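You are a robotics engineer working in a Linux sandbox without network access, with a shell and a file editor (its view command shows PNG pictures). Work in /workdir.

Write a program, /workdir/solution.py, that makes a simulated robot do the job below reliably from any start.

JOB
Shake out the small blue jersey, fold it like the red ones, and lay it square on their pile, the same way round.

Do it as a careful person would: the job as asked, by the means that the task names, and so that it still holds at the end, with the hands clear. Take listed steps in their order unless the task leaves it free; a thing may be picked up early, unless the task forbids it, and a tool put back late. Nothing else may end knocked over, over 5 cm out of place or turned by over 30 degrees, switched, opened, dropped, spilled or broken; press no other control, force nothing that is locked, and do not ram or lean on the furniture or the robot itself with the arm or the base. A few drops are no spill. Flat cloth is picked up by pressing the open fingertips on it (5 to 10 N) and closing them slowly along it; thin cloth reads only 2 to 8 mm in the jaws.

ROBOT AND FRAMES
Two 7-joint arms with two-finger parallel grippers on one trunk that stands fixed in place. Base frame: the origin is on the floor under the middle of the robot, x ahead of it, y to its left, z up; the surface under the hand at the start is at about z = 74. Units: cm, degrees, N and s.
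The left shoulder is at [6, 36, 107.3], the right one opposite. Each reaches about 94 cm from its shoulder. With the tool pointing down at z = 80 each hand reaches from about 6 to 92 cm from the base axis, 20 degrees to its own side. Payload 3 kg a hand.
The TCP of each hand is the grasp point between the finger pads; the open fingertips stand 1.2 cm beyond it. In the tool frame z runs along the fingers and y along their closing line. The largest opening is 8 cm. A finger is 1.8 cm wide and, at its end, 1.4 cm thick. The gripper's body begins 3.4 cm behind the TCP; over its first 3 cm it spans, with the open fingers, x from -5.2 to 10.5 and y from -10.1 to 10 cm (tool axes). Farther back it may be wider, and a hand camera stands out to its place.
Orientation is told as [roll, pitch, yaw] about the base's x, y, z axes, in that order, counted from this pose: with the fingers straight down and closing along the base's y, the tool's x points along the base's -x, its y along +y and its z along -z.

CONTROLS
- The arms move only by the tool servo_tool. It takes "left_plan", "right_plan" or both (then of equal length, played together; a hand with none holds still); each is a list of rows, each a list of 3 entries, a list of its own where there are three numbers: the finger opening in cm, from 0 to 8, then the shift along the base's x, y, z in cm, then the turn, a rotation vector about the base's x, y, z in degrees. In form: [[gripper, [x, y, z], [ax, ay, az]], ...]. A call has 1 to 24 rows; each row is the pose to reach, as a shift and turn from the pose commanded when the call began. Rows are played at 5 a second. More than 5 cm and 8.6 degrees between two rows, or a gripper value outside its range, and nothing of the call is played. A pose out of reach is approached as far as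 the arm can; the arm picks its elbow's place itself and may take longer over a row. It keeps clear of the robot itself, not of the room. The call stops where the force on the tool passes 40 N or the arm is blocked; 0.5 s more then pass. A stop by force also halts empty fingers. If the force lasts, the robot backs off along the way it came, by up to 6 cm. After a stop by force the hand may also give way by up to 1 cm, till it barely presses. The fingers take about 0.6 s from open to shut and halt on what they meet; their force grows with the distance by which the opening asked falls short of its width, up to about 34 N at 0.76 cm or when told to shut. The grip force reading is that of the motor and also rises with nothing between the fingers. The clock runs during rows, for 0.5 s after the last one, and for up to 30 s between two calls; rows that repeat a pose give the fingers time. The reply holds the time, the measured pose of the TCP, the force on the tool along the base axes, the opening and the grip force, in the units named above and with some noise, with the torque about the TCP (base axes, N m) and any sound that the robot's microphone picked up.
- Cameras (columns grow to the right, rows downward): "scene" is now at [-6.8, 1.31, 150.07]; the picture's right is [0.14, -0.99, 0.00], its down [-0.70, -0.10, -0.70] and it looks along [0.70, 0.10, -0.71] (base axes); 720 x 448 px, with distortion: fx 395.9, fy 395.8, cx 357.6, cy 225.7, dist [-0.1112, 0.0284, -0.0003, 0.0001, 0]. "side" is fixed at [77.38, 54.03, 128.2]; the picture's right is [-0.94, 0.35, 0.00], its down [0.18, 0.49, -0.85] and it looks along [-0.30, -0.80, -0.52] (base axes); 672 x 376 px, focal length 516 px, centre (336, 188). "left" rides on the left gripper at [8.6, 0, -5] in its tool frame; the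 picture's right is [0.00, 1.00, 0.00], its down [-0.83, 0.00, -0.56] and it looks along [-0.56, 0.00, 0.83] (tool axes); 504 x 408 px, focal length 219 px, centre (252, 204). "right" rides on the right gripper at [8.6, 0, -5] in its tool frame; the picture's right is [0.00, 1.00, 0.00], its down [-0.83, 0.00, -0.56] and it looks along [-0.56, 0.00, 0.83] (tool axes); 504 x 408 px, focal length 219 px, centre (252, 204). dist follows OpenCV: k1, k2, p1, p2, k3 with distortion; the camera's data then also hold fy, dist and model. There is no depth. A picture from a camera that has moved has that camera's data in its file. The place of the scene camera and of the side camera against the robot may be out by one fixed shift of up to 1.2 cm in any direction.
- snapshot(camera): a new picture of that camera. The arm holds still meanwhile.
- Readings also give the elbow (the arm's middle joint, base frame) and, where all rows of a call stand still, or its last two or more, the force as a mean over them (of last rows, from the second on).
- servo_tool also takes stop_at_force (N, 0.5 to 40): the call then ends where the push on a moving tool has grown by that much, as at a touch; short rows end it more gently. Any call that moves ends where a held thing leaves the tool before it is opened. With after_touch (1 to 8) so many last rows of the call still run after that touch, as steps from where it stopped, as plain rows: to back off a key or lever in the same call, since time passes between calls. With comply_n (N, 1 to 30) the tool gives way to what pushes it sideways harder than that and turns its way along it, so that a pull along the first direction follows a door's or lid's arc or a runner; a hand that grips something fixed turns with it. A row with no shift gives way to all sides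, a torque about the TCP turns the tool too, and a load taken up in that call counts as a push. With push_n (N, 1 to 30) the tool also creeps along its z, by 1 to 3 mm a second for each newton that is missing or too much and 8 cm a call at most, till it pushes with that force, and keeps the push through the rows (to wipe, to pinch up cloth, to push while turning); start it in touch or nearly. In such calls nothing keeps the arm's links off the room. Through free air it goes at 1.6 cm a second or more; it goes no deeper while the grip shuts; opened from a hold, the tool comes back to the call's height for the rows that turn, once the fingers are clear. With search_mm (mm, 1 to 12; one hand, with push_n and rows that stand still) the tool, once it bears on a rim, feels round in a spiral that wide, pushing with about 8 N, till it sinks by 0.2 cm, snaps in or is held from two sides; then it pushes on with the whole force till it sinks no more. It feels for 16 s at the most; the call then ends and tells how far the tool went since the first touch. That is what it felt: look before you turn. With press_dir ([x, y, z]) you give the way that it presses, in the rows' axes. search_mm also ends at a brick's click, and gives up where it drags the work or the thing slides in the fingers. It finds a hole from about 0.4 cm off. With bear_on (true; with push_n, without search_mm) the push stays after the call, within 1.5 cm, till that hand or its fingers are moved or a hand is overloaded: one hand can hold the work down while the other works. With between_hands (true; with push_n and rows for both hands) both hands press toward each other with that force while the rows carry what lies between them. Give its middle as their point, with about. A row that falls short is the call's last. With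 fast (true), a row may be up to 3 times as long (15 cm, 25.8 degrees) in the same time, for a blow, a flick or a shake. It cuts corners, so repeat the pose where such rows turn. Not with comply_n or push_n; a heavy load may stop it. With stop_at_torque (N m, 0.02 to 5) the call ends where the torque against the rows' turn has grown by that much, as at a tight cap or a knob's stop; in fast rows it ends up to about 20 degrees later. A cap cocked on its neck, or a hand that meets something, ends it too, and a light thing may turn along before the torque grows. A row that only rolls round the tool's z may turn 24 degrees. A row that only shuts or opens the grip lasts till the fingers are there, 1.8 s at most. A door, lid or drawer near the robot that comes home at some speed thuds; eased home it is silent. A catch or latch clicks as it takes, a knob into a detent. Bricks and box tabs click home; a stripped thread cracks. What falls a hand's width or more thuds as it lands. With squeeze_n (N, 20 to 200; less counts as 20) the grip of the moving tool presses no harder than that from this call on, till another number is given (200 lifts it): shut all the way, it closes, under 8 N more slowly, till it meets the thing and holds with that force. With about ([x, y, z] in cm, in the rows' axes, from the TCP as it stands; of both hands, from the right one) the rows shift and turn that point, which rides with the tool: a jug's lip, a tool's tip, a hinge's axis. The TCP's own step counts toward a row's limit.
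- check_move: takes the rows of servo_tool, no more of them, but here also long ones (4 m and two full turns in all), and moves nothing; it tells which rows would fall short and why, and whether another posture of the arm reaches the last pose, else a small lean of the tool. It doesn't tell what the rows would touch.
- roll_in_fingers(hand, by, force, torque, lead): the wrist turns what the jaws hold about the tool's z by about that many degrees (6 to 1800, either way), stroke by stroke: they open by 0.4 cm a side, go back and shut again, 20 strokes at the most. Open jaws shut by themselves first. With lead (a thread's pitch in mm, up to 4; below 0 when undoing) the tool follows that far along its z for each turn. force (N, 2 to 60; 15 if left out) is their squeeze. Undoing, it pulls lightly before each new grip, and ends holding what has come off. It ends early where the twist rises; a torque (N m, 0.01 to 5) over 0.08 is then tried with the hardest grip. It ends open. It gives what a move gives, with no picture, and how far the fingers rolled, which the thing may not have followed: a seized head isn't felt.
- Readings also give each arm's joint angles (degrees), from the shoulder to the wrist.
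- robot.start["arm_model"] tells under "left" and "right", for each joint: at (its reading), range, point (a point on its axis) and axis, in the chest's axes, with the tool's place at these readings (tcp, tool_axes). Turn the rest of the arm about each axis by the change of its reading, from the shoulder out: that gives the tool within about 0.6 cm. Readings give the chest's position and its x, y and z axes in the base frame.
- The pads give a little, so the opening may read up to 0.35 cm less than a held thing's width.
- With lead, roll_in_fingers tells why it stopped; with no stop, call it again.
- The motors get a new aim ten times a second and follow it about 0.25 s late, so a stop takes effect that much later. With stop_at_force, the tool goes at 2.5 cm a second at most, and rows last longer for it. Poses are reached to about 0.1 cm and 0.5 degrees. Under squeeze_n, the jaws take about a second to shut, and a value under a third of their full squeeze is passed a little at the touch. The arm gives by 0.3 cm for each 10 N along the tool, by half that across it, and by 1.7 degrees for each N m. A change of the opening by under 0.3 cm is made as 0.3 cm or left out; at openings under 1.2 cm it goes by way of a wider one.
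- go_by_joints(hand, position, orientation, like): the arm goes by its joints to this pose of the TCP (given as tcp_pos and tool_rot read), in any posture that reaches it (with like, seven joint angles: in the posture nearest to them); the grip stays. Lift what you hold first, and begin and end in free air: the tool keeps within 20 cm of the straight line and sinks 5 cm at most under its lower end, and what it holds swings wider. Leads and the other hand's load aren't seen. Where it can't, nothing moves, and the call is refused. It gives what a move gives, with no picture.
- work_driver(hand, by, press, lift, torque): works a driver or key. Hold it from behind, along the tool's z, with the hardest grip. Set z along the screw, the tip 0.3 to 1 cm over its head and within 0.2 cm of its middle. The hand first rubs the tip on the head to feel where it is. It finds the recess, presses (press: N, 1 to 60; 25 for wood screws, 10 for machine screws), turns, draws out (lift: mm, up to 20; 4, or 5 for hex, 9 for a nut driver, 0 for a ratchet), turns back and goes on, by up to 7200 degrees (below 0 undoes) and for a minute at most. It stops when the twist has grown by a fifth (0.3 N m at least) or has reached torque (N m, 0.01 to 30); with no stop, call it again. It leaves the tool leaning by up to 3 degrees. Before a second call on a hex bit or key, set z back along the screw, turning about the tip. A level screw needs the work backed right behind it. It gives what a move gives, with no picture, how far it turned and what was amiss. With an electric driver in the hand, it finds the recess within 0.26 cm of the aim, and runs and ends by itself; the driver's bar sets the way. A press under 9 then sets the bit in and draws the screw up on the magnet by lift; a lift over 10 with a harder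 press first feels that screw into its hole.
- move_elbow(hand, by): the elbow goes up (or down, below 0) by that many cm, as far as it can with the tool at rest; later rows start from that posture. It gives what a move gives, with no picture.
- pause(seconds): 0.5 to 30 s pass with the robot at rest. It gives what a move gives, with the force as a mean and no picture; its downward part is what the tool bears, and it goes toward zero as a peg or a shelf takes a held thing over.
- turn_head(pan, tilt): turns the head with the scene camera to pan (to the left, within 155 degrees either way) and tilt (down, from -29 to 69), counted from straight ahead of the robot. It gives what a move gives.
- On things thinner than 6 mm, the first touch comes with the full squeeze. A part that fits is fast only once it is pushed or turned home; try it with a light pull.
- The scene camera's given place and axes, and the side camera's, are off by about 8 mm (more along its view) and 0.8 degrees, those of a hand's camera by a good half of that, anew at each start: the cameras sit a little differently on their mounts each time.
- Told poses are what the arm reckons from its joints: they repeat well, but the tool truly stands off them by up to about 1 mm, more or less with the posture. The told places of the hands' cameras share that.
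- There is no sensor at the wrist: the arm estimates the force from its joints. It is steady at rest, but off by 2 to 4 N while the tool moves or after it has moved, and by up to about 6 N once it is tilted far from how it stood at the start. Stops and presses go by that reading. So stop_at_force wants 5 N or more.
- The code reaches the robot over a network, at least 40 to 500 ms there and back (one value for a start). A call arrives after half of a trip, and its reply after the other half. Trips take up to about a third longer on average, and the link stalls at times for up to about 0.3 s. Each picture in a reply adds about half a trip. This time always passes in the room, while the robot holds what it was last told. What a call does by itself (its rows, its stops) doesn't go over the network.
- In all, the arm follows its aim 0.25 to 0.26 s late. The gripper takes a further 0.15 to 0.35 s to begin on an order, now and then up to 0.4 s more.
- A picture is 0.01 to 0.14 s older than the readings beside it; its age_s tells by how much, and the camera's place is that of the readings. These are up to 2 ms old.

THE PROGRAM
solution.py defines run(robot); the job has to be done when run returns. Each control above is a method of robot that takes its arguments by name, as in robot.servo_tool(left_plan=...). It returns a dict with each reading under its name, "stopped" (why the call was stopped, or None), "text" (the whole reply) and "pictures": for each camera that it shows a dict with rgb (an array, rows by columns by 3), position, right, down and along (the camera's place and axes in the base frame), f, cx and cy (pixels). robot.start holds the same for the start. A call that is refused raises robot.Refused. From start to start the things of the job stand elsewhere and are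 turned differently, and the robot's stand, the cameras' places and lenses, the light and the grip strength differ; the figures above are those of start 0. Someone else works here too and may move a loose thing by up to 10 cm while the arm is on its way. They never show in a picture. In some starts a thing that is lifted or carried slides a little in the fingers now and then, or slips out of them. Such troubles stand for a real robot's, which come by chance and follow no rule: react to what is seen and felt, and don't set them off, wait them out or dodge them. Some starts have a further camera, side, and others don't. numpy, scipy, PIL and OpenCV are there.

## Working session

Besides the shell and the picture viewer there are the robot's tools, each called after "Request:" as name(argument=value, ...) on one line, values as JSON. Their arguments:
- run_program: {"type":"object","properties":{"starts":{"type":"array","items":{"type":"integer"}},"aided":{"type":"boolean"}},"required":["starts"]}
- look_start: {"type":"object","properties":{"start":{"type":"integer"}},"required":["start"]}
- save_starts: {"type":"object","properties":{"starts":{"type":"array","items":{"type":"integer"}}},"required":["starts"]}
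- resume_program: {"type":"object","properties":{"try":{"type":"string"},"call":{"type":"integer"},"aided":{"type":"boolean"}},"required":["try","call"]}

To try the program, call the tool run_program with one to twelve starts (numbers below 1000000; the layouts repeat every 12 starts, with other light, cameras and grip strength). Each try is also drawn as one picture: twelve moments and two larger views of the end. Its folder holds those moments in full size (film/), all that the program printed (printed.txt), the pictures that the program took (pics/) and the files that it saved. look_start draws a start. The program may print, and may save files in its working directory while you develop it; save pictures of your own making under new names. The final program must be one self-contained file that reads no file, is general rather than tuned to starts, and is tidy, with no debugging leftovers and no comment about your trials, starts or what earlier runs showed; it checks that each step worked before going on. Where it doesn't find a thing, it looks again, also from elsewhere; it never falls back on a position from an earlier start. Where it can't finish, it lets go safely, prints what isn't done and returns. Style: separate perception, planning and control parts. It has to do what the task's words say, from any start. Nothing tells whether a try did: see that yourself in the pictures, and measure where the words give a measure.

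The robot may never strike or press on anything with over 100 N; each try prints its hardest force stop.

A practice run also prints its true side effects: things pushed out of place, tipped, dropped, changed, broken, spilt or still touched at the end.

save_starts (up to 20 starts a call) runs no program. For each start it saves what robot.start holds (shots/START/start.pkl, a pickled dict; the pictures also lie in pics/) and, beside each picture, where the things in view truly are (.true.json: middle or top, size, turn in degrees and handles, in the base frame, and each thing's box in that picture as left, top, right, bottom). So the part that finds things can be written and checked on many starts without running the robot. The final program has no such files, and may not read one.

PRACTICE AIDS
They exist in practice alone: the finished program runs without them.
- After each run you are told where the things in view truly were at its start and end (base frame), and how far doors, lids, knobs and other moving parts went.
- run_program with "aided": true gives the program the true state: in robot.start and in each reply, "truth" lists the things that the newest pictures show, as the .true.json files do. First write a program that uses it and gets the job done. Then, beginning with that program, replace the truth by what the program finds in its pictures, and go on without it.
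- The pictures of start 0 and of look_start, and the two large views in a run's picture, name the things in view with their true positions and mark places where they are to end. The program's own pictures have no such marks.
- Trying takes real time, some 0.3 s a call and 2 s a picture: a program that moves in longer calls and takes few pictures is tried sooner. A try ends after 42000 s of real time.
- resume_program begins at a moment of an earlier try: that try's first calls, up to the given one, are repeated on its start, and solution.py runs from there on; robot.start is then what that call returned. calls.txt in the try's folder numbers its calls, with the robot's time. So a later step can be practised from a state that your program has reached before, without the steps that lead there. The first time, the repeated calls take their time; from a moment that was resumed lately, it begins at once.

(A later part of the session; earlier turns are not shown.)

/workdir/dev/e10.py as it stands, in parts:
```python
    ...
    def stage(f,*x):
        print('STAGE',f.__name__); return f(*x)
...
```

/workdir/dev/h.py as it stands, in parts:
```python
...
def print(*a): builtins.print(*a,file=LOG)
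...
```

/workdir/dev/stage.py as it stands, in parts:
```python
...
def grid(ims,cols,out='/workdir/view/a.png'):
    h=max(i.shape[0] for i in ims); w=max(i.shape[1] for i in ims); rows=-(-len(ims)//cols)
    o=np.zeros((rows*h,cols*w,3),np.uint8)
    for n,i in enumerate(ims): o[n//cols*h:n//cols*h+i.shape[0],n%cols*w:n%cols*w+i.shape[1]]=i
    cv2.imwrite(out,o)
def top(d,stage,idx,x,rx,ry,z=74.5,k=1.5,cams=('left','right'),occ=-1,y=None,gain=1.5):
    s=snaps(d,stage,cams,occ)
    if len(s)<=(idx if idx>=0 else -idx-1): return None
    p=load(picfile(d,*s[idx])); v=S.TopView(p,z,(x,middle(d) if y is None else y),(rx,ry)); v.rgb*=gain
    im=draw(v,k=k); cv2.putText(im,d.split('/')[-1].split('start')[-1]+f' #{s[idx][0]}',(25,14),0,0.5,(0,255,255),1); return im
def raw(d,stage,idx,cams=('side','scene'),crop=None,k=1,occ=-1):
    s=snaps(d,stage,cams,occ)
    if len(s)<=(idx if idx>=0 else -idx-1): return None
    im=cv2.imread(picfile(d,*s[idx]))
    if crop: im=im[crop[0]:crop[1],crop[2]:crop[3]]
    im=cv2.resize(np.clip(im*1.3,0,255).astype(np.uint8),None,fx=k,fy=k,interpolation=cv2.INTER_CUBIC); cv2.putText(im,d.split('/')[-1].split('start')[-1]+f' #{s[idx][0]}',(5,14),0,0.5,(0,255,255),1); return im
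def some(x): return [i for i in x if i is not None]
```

View /workdir/view/a.png

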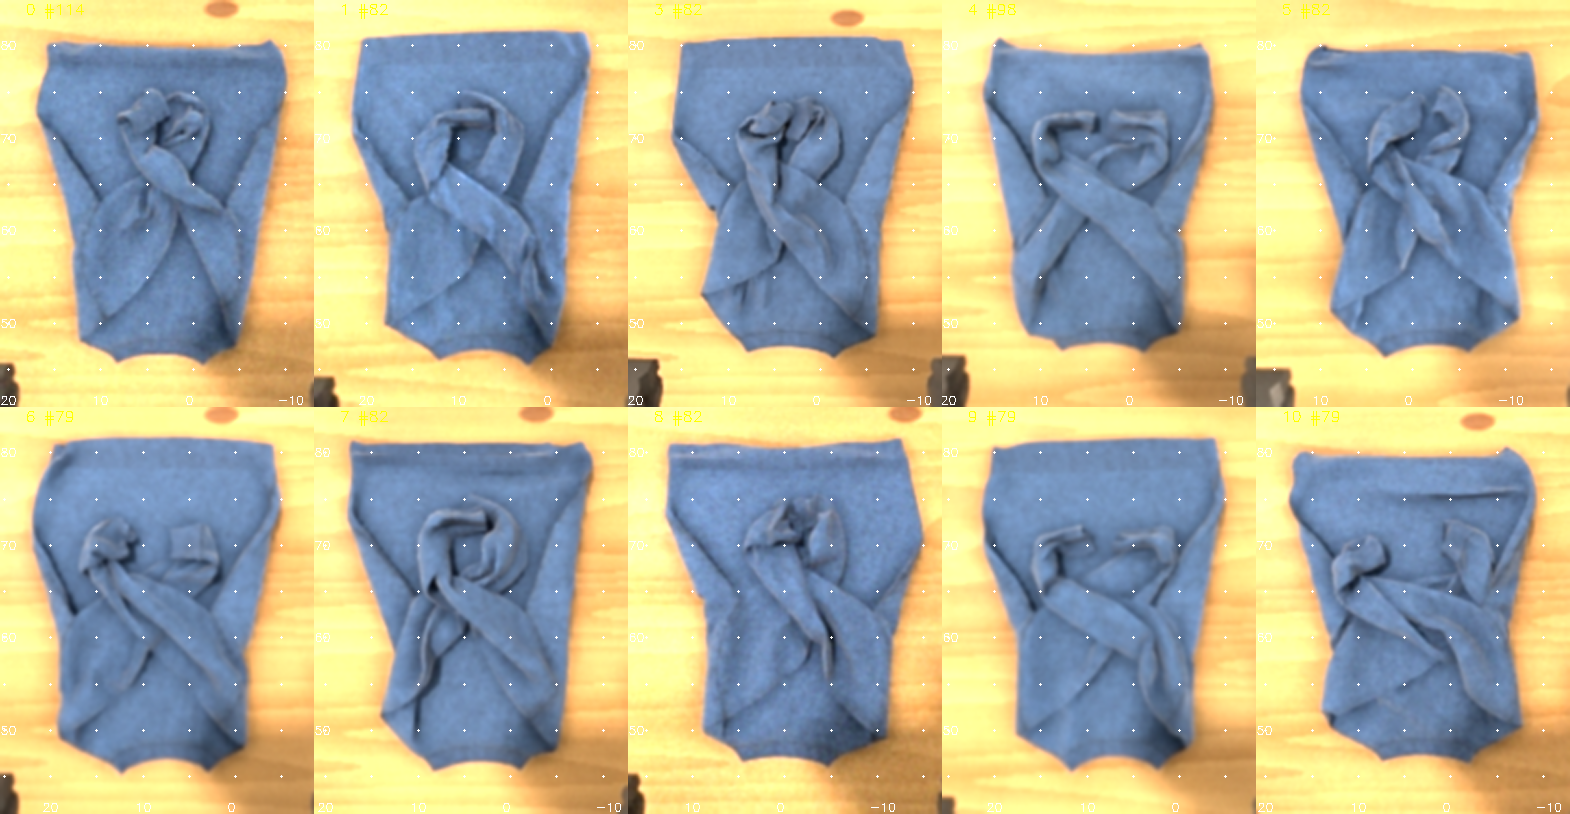

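View /workdir/view/b.png

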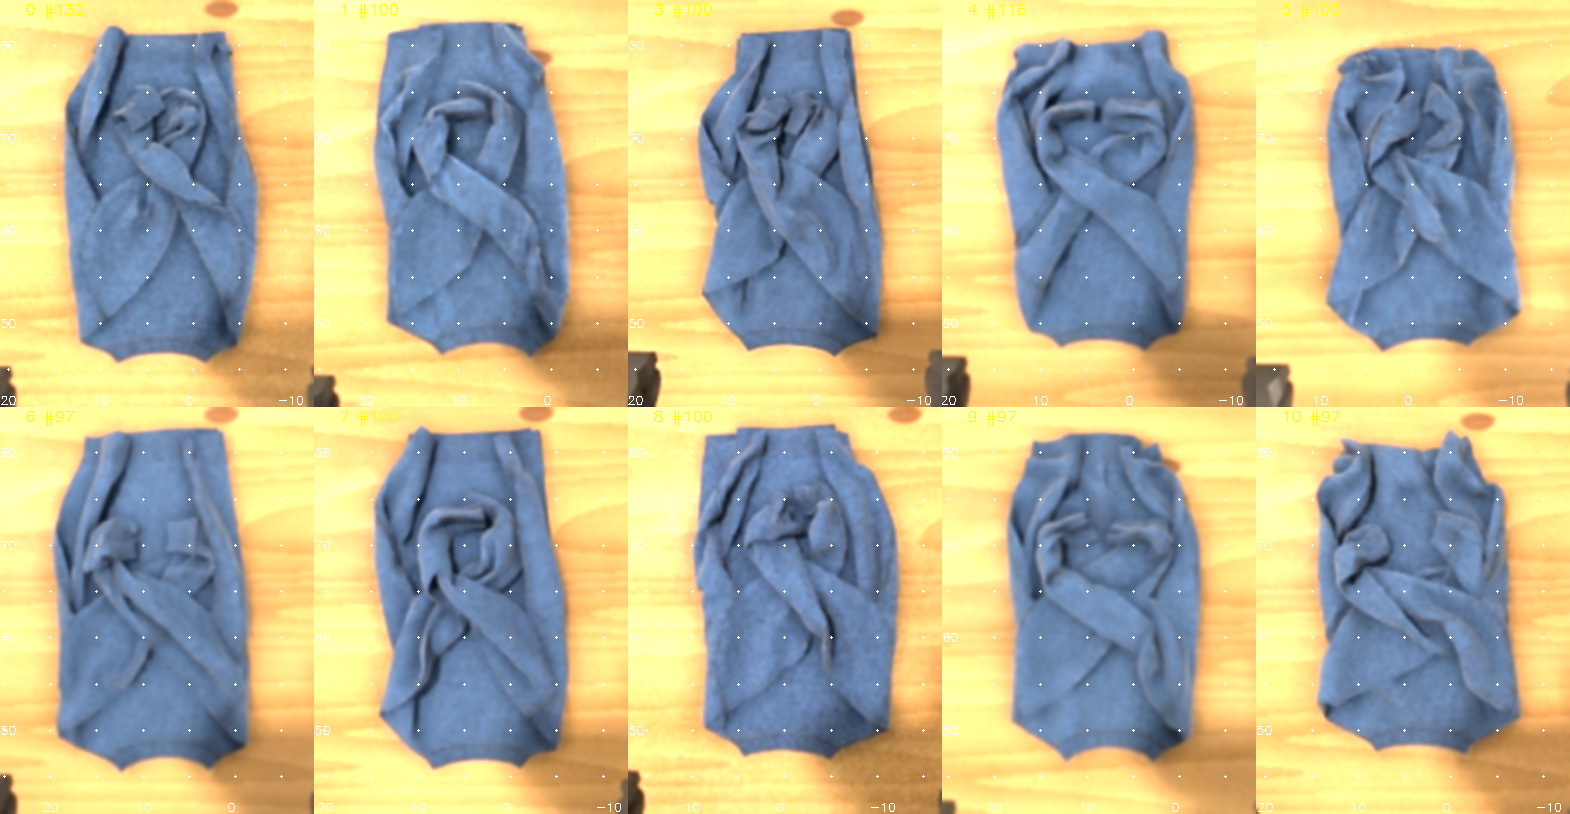

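```bash
cd /workdir; python3 - <<'EOF'
exec(open('/workdir/dev/stage.py').read())
D=[f'/workdir/keep/012/{i}' for i in range(12)]
ims=[top(D[i],'fold_in_half',1,74,15,15,z=75.5,k=2.1,gain=1.5) for i in (4,8,9)]
ims+=[top(D[i],'draw_onto_pile',0,54,15,15,z=80,k=2.1) for i in (4,8)]
ims+=[top(D[4],'return_pile',0,70,15,15,z=80,k=2.1,y=-41),top(D[8],'return_pile',0,67,15,15,z=80,k=2.1,y=-51),top(D[8],'survey',2,67,15,15,z=79,k=2.1,y=-51)]
grid(some(ims),4,'/workdir/view/a.png')
ims=[raw(D[8],'fold_in_half',0,crop=(130,376,200,560),k=1.4),raw(D[8],'fold_in_half',1,crop=(130,376,200,560),k=1.4),raw(D[8],'draw_onto_pile',0,crop=(80,326,250,610),k=1.4),raw(D[8],'draw_onto_pile',1,crop=(80,326,250,610),k=1.4),raw(D[4],'fold_in_half',1,crop=(130,376,200,560),k=1.4),raw(D[4],'draw_onto_pile',1,crop=(80,326,250,610),k=1.4)]
grid(some(ims),3,'/workdir/view/b.png')
EOF
for s in 0 1 3 5 7 10 4 8 9 6; do echo "== $s $(head -1 keep/012/$s/log.txt)"; awk '/^STAGE fold_in_half/{f=1} /^STAGE fetch/{f=0} f' keep/012/$s/log.txt | grep "^  #.* n=\|^strip" | sed 's/ J\[[^]]*\] E\[[^]]*\]//g; s/ r=[0-9]*//; s/stopped in row/ROW/; s/(\(left\|right\) hand): the force on the tool changed.*//; s/np.float64//g; s/array//g; s/\[ *-\?0\. *-10\. *-\?90\.\]//g' | sed -n '2p;5,8p' | cut -c1-230; done
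```

```text
== 0 (90, 'along', (26, 1), 'v', 'A', 'a')
strip2 Body(collar=([46.5,  3.2]), down=([1., 0.]), length=(34.80581503011979)) -0.017018881632173688 [[8.9, 9.3, 9.9, 10.1, 10.4, 10.4, 10.2, 8.7, 6.7], [-8.3, -9.1, -9.9, -10.0, -10.0, -9.0, -7.9, -7.7, -7.1]]
  #135 t=260.1 n=7 L [48.3  9.5 75.7]  F[ 1.6 -0.7  1.1] w2.99 g0.0 ROW 6 
  #136 t=262.2 n=7 R [48.4 -3.1 75.8] [ -0. -10.  91.] F[0.8 1.1 3.3] w3.02 g0.4 ROW 6 
  #137 t=268.2 n=2 L [48.4  9.5 75.7]  F[ 3.  -0.4  3.5] w0.0 g26.3 R [48.4 -3.2 75.7] [ -0. -10.  91.] F[1.1 2.2 6.3] w0.32 g6.6 
  #138 t=272.5 n=17 L [79.7  9.7 77.1]  F[ 0.9  1.  -1.5] w0.0 g26.2 R [79.8 -2.9 77.2] [ -2. -11.  91.] F[0.5 0.7 0.9] w0.29 g6.1 
== 1 (45, 'across', (26, 1), 'd', 'B', 'b')
strip2 Body(collar=([47.3,  7.9]), down=([1., 0.]), length=(34.54591330645172)) -0.20391414067286373 [[8.0, 9.4, 9.1, 9.5, 10.4, 10.8, 10.3, 9.6, 9.0], [-8.8, -9.8, -9.9, -9.7, -9.6, -9.0, -8.1, -7.3, -5.4]]
  #103 t=157.4 n=7 L [48.5 14.  75.6] [  0. -10. -89.] F[-0.6 -0.1  0.7] w1.95 g0.6 ROW 6 
  #104 t=159.2 n=7 R [48.6  1.4 75.7] [  0. -10.  91.] F[0.1 0.1 2. ] w1.99 g0.2 ROW 6 
  #105 t=165.0 n=2 L [48.6 14.  75.6] [  0. -10. -89.] F[1.6 0.4 3.3] w0.0 g21.5 R [48.7  1.4 75.7] [  0. -10.  91.] F[1.5 1.2 4.6] w0.0 g0.4 
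  #106 t=169.2 n=17 L [80.8 14.4 77.2] [  0. -10. -89.] F[-0.2 -0.3 -0.3] w0.0 g20.9 R [80.9  1.8 77.1] [-13. -16.  92.] F[ 0.3 -0.1 -0.5] w0.0 g0.1 
== 3 (45, 'along', (26, 1), 'v', 'B', 'a')
strip2 Body(collar=([47.5,  2.9]), down=([1., 0.]), length=(33.730210554607034)) -0.3324165993082815 [[7.2, 9.3, 8.7, 8.1, 9.4, 9.8, 9.1, 6.1, 4.7], [-9.0, -9.3, -9.5, -9.1, -8.6, -8.0, -7.1, -6.7, -6.3]]
  #103 t=186.0 n=7 L [48.7  8.9 75.7] [  0. -10. -89.] F[2.5 0.3 0.6] w2.03 g0.5 ROW 6 
  #104 t=188.1 n=7 R [48.7 -3.6 75.7] [  0. -10.  91.] F[ 0.3 -0.8  2. ] w1.99 g0.1 ROW 6 
  #105 t=194.1 n=2 L [48.8  8.9 75.7] [  0. -10. -89.] F[3.1 0.6 2.3] w0.08 g1.1 R [48.8 -3.6 75.7] [ -0. -10.  91.] F[ 1.1 -0.6  4.7] w0.0 g1.1 
  #106 t=198.4 n=17 L [80.1  9.3 77.1] [ -0. -10. -89.] F[ 3.2  1.5 -2.4] w0.04 g0.0 R [80.3 -3.4 77.1] [ -4. -11.  91.] F[-0.7 -1.  -0.8] w0.0 g0.0 
== 5 (90, 'along', (26, 1), 'u', 'B', 'c')
strip2 Body(collar=([48. , -0.8]), down=([ 1., -0.]), length=(31.300937583717268)) -0.5321918330092883 [[8.2, 9.7, 8.7, 9.0, 9.8, 10.0, 9.5, 8.7, 0.0], [-9.6, -10.5, -9.9, -9.5, -9.8, -9.4, -8.7, -7.5, -0.0]]
  #103 t=172.2 n=7 L [49.3  4.8 75.6]  F[-1.5 -1.6  3. ] w1.98 g0.0 ROW 7 
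  #104 t=174.2 n=7 R [49.1 -7.7 75.6]  F[-0.8 -1.1  2.2] w2.03 g0.3 ROW 7 
  #105 t=180.2 n=2 L [49.3  4.8 75.6]  F[-0.3 -0.4  5. ] w0.0 g0.6 R [49.2 -7.7 75.6]  F[0.1 0.1 3.7] w0.0 g21.2 
  #106 t=184.0 n=15 L [78.4  4.8 77.1]  F[-1.3 -0.2  1.2] w0.0 g0.1 R [78.3 -7.9 77.1]  F[-2.4 -0.1  0.9] w0.0 g21.0 
== 7 (90, 'across', (26, 1), 'v', 'C', 'a')
strip2 Body(collar=([46.6,  3.6]), down=([1., 0.]), length=(35.50165512941081)) -0.03447931566370954 [[7.8, 10.2, 9.2, 9.4, 10.2, 10.8, 10.8, 10.2, 7.6], [-8.8, -9.4, -9.6, -9.4, -9.2, -8.4, -7.6, -7.2, -6.8]]
  #103 t=163.2 n=7 L [47.1  9.9 75.6]  F[-0.4  1.7  0.4] w3.04 g0.0 ROW 7 
  #104 t=165.1 n=7 R [47.  -2.8 75.7]  F[ 0.5 -1.8  3.1] w3.03 g0.2 ROW 6 
  #105 t=166.7 n=2 L [47.1  9.9 75.6]  F[1.  0.5 3.1] w0.0 g29.7 R [47.  -2.8 75.6]  F[ 2.3 -0.6  5.9] w0.0 g30.5 
  #106 t=171.3 n=18 L [81.9  9.9 77.1] [  2. -11. -90.] F[ 0.   1.1 -1. ] w0.0 g29.7 R [81.9 -2.8 77.1] [ -9. -14.  91.] F[-0.5 -1.4  0.8] w0.0 g30.6 
== 10 (90, 'along', (24, 4), 'd', 'B', 'a')
strip2 Body(collar=([48.4,  3.4]), down=([1., 0.]), length=(32.73055506432239)) -0.020899746116333162 [[8.7, 10.6, 10.0, 9.9, 10.4, 10.2, 10.3, 8.8, 0.0], [-10.1, -10.6, -10.0, -9.7, -9.8, -9.5, -9.3, -6.8, -0.0]]
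  #100 t=183.6 n=7 L [49.5  9.6 75.7] [  0. -10. -89.] F[ 1.1 -1.1  0.8] w2.02 g0.1 ROW 6 
  #101 t=185.6 n=7 R [49.8 -2.9 75.6] [ -0. -10.  91.] F[ 0.  -0.5  0.7] w1.97 g0.1 ROW 6 
  #102 t=187.2 n=2 L [49.5  9.6 75.7] [  0. -10. -89.] F[ 2.  -1.8  2.7] w0.0 g17.7 R [49.9 -2.9 75.6] [ -0. -10.  91.] F[ 1.4 -0.8  3.9] w0.0 g19.3 
  #103 t=191.3 n=16 L [80.  10.3 77.1] [ -0. -10. -89.] F[0.5 1.2 0.6] w0.0 g18.6 R [80.2 -2.4 77. ] [ -4. -12.  92.] F[ 0.5 -1.3  0.1] w0.0 g18.8 
== 4 (90, 'across', (24, 4), 'd', 'A', 'b')
strip2 Body(collar=([48.1,  3.9]), down=([ 1., -0.]), length=(32.612287009990034)) -0.2902151966009985 [[7.9, 8.5, 8.8, 9.5, 10.4, 11.1, 10.7, 9.4, 0.0], [-8.9, -9.3, -9.4, -9.5, -9.8, -10.0, -9.7, -7.8, -5.9]]
  #119 t=211.5 n=7 L [50.1  9.9 75.7] [  0. -10. -91.] F[2.1 1.2 2.2] w3.04 g0.0 ROW 6 
  #120 t=213.5 n=7 R [49.8 -2.7 75.7] [  0. -10.  89.] F[0.2 0.5 3.2] w2.99 g0.1 ROW 6 
  #121 t=219.4 n=2 L [50.1  9.8 75.7] [  1. -10. -91.] F[3.6 0.3 4.1] w0.32 g5.5 R [49.8 -2.6 75.7] [ -0. -10.  89.] F[1.  0.8 5.2] w0.38 g12.0 
  #122 t=223.2 n=15 L [79.4  9.3 77.4] [ -0. -10. -91.] F[ 0.2 -0.2  0.7] w0.16 g40.2 R [79.  -3.3 77.3] [  0. -10.  89.] F[-1.   1.   1.2] w0.36 g11.4 
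== 8 (90, 'along', (26, 1), 'd', 'A', 'c')
strip2 Body(collar=([47.8, -1.2]), down=([1., 0.]), length=(34.68858170793956)) -0.6498053434970705 [[9.0, 9.5, 9.0, 9.3, 10.0, 10.4, 9.7, 9.4, 8.7], [-10.0, -10.3, -10.6, -11.1, -11.4, -11.3, -10.5, -9.0, -6.3]]
  #103 t=161.6 n=7 L [49.5  4.5 75.7] [  0. -10. -89.] F[1.3 0.  0.4] w3.04 g0.2 ROW 6 
  #104 t=163.4 n=7 R [49.9 -8.1 75.8] [ -0. -10.  91.] F[ 0.8 -2.5  3.9] w2.99 g0.3 ROW 6 
  #105 t=169.2 n=2 L [49.5  4.5 75.5] [  0. -10. -88.] F[ 0.1 -0.1  3.6] w0.3 g6.0 R [49.9 -8.  75.8] [ -0. -10.  91.] F[ 2.8 -0.1  6.1] w0.37 g11.3 
  #106 t=173.2 n=17 L [80.8  5.2 77.3] [  3. -11. -89.] F[-0.6  0.6  1.1] w0.3 g6.4 R [81.1 -7.4 77.2] [ -3. -11.  92.] F[-1.3  0.6  0.7] w0.37 g11.0 
== 9 (45, 'across', (24, 4), 'u', 'A', 'a')
strip2 Body(collar=([47.5,  7.5]), down=([1., 0.]), length=(33.42015209512316)) 0.1653842016938203 [[8.4, 10.1, 9.7, 9.6, 9.9, 10.1, 9.8, 8.7, 6.5], [-8.7, -8.8, -9.5, -9.9, -10.2, -10.1, -9.2, -8.0, -3.9]]
  #100 t=162.4 n=7 L [49.1 13.9 75.6] [  0. -10. -88.] F[0.5 0.9 1.4] w3.0 g0.4 ROW 7 
  #101 t=164.2 n=7 R [49.5  1.5 75.8] [ -0. -10.  92.] F[-0.3  1.7  2.4] w3.04 g0.1 ROW 6 
  #102 t=170.1 n=2 L [49.2 13.9 75.5] [  0. -10. -88.] F[ 1.3 -0.5  4.4] w0.34 g6.7 R [49.5  1.4 75.8] [ -0. -10.  92.] F[2.2 3.4 4. ] w0.38 g4.7 
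  #103 t=174.0 n=16 L [79.1 15.  77.2] [ -0. -10. -88.] F[-0.8 -1.4  1. ] w0.32 g6.0 R [79.6  2.4 77.1] [ -9. -14.  92.] F[0.8 1.7 0.4] w0.31 g3.1 
== 6 (45, 'along', (24, 4), 'v', 'C', 'b')
strip2 Body(collar=([46.6,  8.4]), down=([ 1., -0.]), length=(35.51310698796996)) 0.5516873322646294 [[9.7, 10.6, 10.6, 10.4, 10.6, 11.0, 10.8, 9.6, 7.9], [-9.5, -9.4, -9.6, -9.4, -9.4, -8.8, -8.2, -7.6, -7.2]]
  #100 t=154.3 n=7 L [47.  15.2 75.6]  F[2.  0.5 1.2] w3.06 g0.0 ROW 6 
  #101 t=156.2 n=7 R [46.9  2.7 75.6]  F[-1.   0.6  0.7] w2.96 g0.1 ROW 7 
  #102 t=157.6 n=2 L [47.  15.2 75.5]  F[1.2 0.3 3.6] w0.19 g36.2 R [47.   2.7 75.6]  F[-1.2  0.3  3.6] w0.22 g37.1 
  #103 t=161.9 n=18 L [81.9 15.1 77.2]  F[ 2.1  0.9 -0.8] w0.19 g36.9 R [81.9  2.5 77.1] [-17. -18.  93.] F[-0.9  0.2 -1.4] w0.22 g37.4 
```

View /workdir/view/a.png

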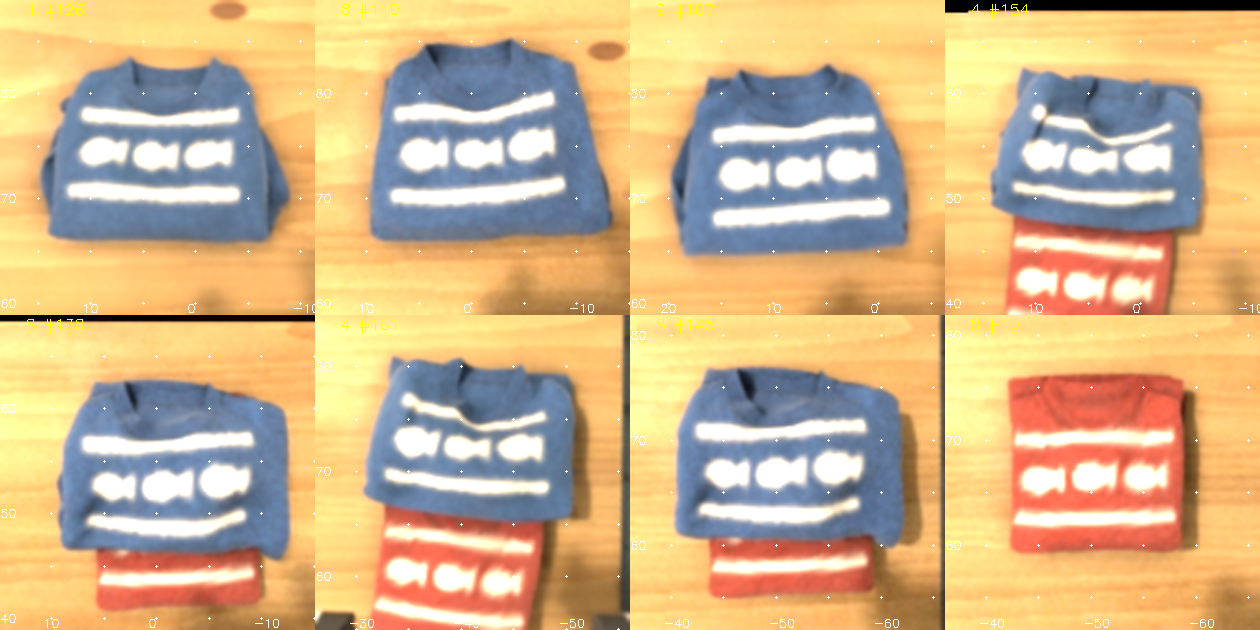

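View /workdir/view/b.png

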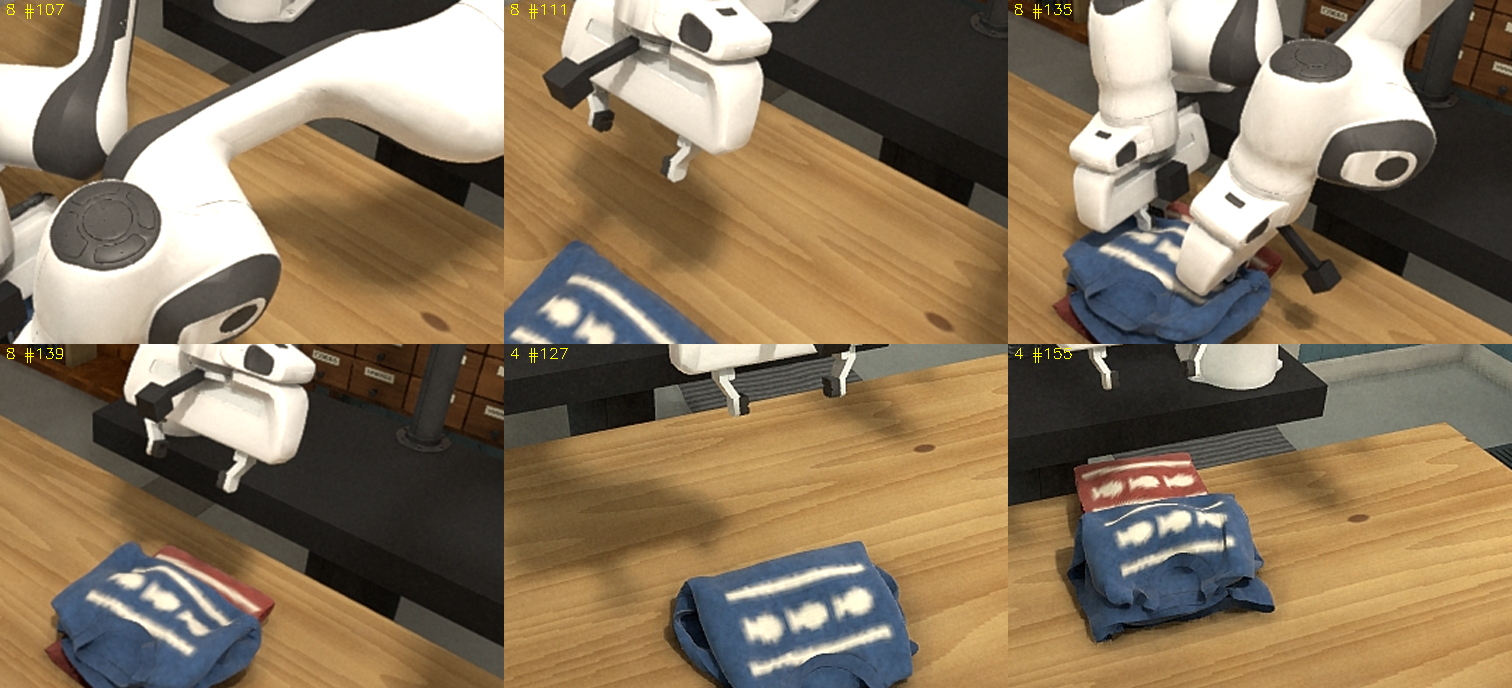

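```bash
cd /workdir
c() { sed 's/ J\[[^]]*\] E\[[^]]*\]//g; s/ r=[0-9]*//; s/stopped in row/ROW/; s/(\(left\|right\) hand): the force on the tool changed.*//; s/np.float64//g; s/array//g'; }
for s in 4 8; do echo "== $s"; awk '/^STAGE draw/{f=1} /^STAGE return/{f=0} f' keep/012/$s/log.txt | grep "^  #.* n=" | c | sed -n '3,7p' | cut -c1-200; done
python3 - <<'EOF'
import re
for s in (0,1,3,6,7,9):
    last=None; prev=[]
    for l in open(f'/workdir/keep/012/{s}/log.txt'):
        if l.startswith('STAGE'): st=l.split()[1]
        if re.match(r'  #\d+ t=',l): prev.append(re.sub(r' J\[[^]]*\] E\[[^]]*\]| F\[[^]]*\]| r=\d+','',l.strip())[:150])
        m=re.match(r".*red jersey \{'centre': \[(.*?), (.*?), 77.\d\], 'yaw': (.*?),",l)
        if m:
            v=tuple(map(float,m.groups()))
            if last and (abs(v[0]-last[0])+abs(v[1]-last[1])>0.4 or abs(v[2]-last[2])>1): print(s,st,last,v,*prev[-2:],sep='\n   ')
            last=v
EOF
awk '/^STAGE fetch/{f=1} f' keep/012/9/log.txt | grep "^  #.* n=" | sed 's/ r=[0-9]*//; s/L \[ 5[12][^R]*R/R/' | cut -c1-200
```

```text
== 4
  #147 t=275.6 n=11 L [67.   9.4 77.6] [ -0. -10. -90.] F[ 1.  -1.2 -0.8] w4.97 g0.1 ROW 7 
  #148 t=277.8 n=11 R [66.8 -3.2 77.2] [  0. -10.  89.] F[3.  2.1 2.1] w5.0 g0.0 ROW 7 
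  #149 t=279.9 n=2 L [67.   9.4 77.4] [ -0. -10. -90.] F[ 1.1 -1.2 -0.8] w0.2 g40.2 R [66.8 -3.2 77.1] [ -0. -10.  89.] F[-0.7  0.8  2.8] w0.23 g39.0 
  #150 t=283.1 n=12 L [46.5 10.2 80.8] [  1. -10. -92.] F[ 6.2 -1.8 11.2] w0.22 g40.2 R [46.2 -2.4 80.9] [ -1. -10.  88.] F[ 6.6  0.  15.5] w0.23 g40.7 
  #152 t=287.1 n=3 L [46.1 10.3 87.2] [  0. -10. -91.] F[ 0.9 -0.4 -0.9] w5.06 g0.0 R [45.8 -2.4 87.1] [ -0. -10.  88.] F[0.2 0.  0. ] w5.02 g0.1 
== 8
  #131 t=221.1 n=11 L [68.4  4.6 76.2] [  0. -10. -87.] F[0.8 0.8 0.8] w4.0 g0.3 ROW 9 
  #132 t=223.6 n=11 R [69.2 -7.8 76.3] [ -0. -10.  93.] F[-1.9  0.9  2. ] w3.96 g0.4 ROW 10 
  #133 t=229.4 n=2 L [68.5  4.6 76.2] [  0. -10. -87.] F[0.2 2.1 3.9] w0.46 g38.8 R [69.2 -7.9 76.2] [ -0. -10.  93.] F[-1.4  1.   6.1] w0.67 g19.3 
  #134 t=232.6 n=13 L [47.4  4.3 81.1] [  1. -10. -90.] F[4.8 0.4 7.4] w0.46 g38.9 R [47.8 -8.3 81.2] [ -0. -10.  91.] F[ 5.8  1.4 13.6] w0.67 g19.2 
  #136 t=236.5 n=3 L [47.3  4.4 87.7] [  1. -10. -90.] F[1.3 0.7 0. ] w3.96 g0.1 R [47.4 -8.2 87.6] [  0. -10.  91.] F[ 0.1 -1.4  0.5] w4.05 g0.0 
0
   fold_sleeves
   (67.5, -40.6, -89.0)
   (68.8, -41.7, -97.0)
   #85 t=175.7 n=2 L [42.5 23.4 75.5] [-1. -0. 56.] w0.26 g6.2 R [ 44.5 -11.5  75.5] [  0.   0. -94.] w0.46 g10.2
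   #86 t=180.1 n=17 L [67.4 35.6 77.3] [  0.   0. -31.] w0.26 g5.3 R [ 68.1 -29.   77.3] [ 0.  0. 32.] w0.43 g9.6
1
   fold_sleeves
   (62.5, -35.6, -89.0)
   (65.9, -38.6, -141.0)
   #53 t=92.0 n=2 L [41.  26.6 75.5] [  0.  -0. -34.] w0.4 g9.3 R [ 43.2 -10.6  75.5] [ 0. -0. 32.] w0.71 g4.1
   #54 t=95.4 n=13 L [67.2 40.5 77.3] [   0.    0. -121.] w0.4 g9.2 R [ 68.3 -24.2  77.3] [ -0.   1. 122.] w0.67 g3.2
3
   fold_sleeves
   (67.5, -40.6, -89.0)
   (70.0, -43.4, -132.0)
   #53 t=107.0 n=2 L [40.9 23.6 75.8] [ 0. -0. 51.] w0.27 g4.8 R [ 42.1 -15.1  75.7] [  0.  -0. -56.] w0.47 g12.2
   #54 t=111.2 n=13 L [67.7 35.5 77.3] [  0.   0. -31.] w0.2 g38.9 R [ 68.3 -29.2  77.3] [-0.  0. 32.] w0.39 g8.8
6
   fold_sleeves
   (67.5, -35.6, -89.0)
   (67.9, -35.9, -90.0)
   #53 t=92.2 n=2 L [42.7 29.6 75.6] [ 0. -0. 48.] w0.27 g5.4 R [ 42.6 -11.6  75.5] [  0.  -0. -54.] w0.38 g11.2
   #54 t=95.3 n=12 L [67.8 40.6 77.3] [  0.   0. -32.] w0.26 g4.9 R [ 67.5 -24.1  77.3] [-0.  0. 32.] w0.35 g9.3
7
   fold_sleeves
   (67.5, -40.6, -89.0)
   (70.5, -42.7, -129.0)
   #53 t=93.1 n=2 L [43.2 25.9 75.5] [  0.  -0. -47.] w0.39 g42.7 R [ 42.8 -16.9  75.5] [ 0. -0. 34.] w0.33 g43.8
   #54 t=96.2 n=12 L [67.5 36.  77.3] [   0.    0. -122.] w0.38 g43.2 R [ 67.7 -28.7  77.3] [ -0.   0. 122.] w0.33 g42.8
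9
   fold_sleeves
   (62.5, -35.6, -89.0)
   (67.0, -39.0, -123.0)
   #53 t=91.9 n=2 L [42.  26.7 75.4] [  0.   0. -19.] w0.43 g26.5 R [43.3 -7.7 75.6] [ 0. -0. 22.] w0.57 g4.8
   #54 t=95.3 n=14 L [67.  40.5 77.4] [   0.    0. -120.] w0.43 g26.9 R [ 69.2 -24.2  77.4] [ -0.   1. 124.] w0.53 g4.0
9
   fetch_pile
   (67.0, -39.0, -123.0)
   (80.1, -18.5, -120.0)
   #113 t=190.3 n=4 R [ 73.  -28.5  89.8] [-0.  0. 56.] w7.99 g0.1
   #114 t=192.6 n=8 L [ 51.9  44.7 106. ] [  0.   0. -90.] w2.52 g0.0 R [ 73.1 -18.5 100.4] [   0.   20. -180.] w7.99 g0.1
  #109 t=181.2 n=7 R [ 55.8 -35.7 100.3] [  0.  20. 180.] F[0.9 1.9 0.1] w7.99 g0.0 J[  14.  -10.  -15.  148.   -7.   22. -175.] E[  9. -37. 140.] 
  #111 t=184.3 n=10 R [ 59.9 -48.5  85.8] [ 0. -0. 57.] F[ 1.   1.8 -0.7] w7.99 g0.0 J[  8.  22. -20. 126.  14.  34. -80.] E[ 25. -36. 134.] 
  #112 t=188.9 n=20 R [ 74.3 -26.4  76.8] [-0.  0. 57.] F[-1.3  0.6  0.1] w7.99 g0.1 J[ 21.  50. -15.  91.  17.  41. -58.] E[ 34. -27. 121.] 
  #113 t=190.3 n=4 R [ 73.  -28.5  89.8] [-0.  0. 56.] F[0.1 3.6 0.8] w7.99 g0.1 J[ 21.  34. -17.  98.  12.  50. -57.] E[ 29. -29. 129.] 
  #114 t=192.6 n=8 R [ 73.1 -18.5 100.4] [   0.   20. -180.] F[ 0.9  0.8 -0.7] w7.99 g0.1 J[  13.   21.    2.  107.  -10.   34. -158.] E[ 24. -31. 134.] 
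  #116 t=194.9 n=5 R [ 89.5 -25.2  85.8] [-10.  11. 146.] F[-0.2  1.2  0.9] w7.99 g0.0 J[   8.   66.   -2.   50.    2.   49. -140.] E[ 38. -32. 113.] 
  #117 t=200.3 n=24 R [61.7 -6.8 76.8] [  0.  -0. 147.] F[ 0.2  1.3 -1.4] w7.99 g0.0 J[  30.   41.   -2.  108.    2.   32. -121.] E[ 30. -23. 126.] 
  #118 t=201.8 n=4 R [56.4 -3.5 76.8] [  0.  -0. 147.] F[-0.7  2.2 -0.8] w7.99 g0.0 J[  34.   37.   -1.  114.    2.   28. -115.] E[ 27. -22. 127.] 
  #119 t=203.2 n=4 R [58.5 -4.7 89.8] [ -0.   0. 146.] F[ 0.1  2.4 -1.2] w7.99 g0.0 J[  33.   23.   -2.  114.    1.   43. -116.] E[ 23. -25. 133.] 
  #120 t=207.3 n=15 R [41.7 -7.5 85.7] [  0.   0. -90.] F[-0.1  2.3 -0.6] w7.99 g0.1 J[ 97.  15. -55. 145.  27.  28. 109.] E[ 11. -22. 136.] 
  #121 t=208.6 n=9 R [41.8 -7.4 80.2] [  1.  -0. -90.] F[-1.4  0.2  2.3] w7.99 g0.1 J[ 86.  25. -40. 142.  41.  23.  99.] E[ 13. -17. 133.] stopped in row 4 (right hand): the force on the tool passed 
```

```bash
cd /workdir; ls; wc -l src/*.py dev/*.py
```

```text
__pycache__
dev
keep
pics
runs
shots
solution.py
src
start0
view
   38 src/10_head.py
  267 src/20_perception.py
   84 src/30_planning.py
  138 src/40_control.py
  300 src/50_job.py
   12 dev/e1.py
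   40 dev/e10.py
    8 dev/e2.py
   26 dev/e3.py
   31 dev/e4.py
   25 dev/e5.py
   34 dev/e6.py
   38 dev/e7.py
   13 dev/e8.py
   29 dev/e9.py
   26 dev/h.py
   80 dev/lib.py
   71 dev/mock.py
    4 dev/o.py
   15 dev/sheet.py
   42 dev/stage.py
   26 dev/u.py
   21 dev/vis.py
 1368 total
## Plan after 008 (one-hand carry by fold edge collapses packet, sleeves fall out; one 55 N stop, cause unknown, maybe hands too close)
P3-slide: H-far (hem far, collar near, face down; truth cuff 1 in RIGHT hand). e=table near edge. state A laid toward robot, fold line x_f=max(e+5,37); hem corners partial lift, lay toward far; cuffs->sleeve folds (closed loop w/ scene cam, end v~-8, apex<=19); hem corners in; collar fold (small pinch near collar tips; top pinch leaves hook folded back!); push pile to near strip in line; 2 hands slide packet fold-edge-first up onto pile; push pile back (<1cm). Disclose pile move in final answer.
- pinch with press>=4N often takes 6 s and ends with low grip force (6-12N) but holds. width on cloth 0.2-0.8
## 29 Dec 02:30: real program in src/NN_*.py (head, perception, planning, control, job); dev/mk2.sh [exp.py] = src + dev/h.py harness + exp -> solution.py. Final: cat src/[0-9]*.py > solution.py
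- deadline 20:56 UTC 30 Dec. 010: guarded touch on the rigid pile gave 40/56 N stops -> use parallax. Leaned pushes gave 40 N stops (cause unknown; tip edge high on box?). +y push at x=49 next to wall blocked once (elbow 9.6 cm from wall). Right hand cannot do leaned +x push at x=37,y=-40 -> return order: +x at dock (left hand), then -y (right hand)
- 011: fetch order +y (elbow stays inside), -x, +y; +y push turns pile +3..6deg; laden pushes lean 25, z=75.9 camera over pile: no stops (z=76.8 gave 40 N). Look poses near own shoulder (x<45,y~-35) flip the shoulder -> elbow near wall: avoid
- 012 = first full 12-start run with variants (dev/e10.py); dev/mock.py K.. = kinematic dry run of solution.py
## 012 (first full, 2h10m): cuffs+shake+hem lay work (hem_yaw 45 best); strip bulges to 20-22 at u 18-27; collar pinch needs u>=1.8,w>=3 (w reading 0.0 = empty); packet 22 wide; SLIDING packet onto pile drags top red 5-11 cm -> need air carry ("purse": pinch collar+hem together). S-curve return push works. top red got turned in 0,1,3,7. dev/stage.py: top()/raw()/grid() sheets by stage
```

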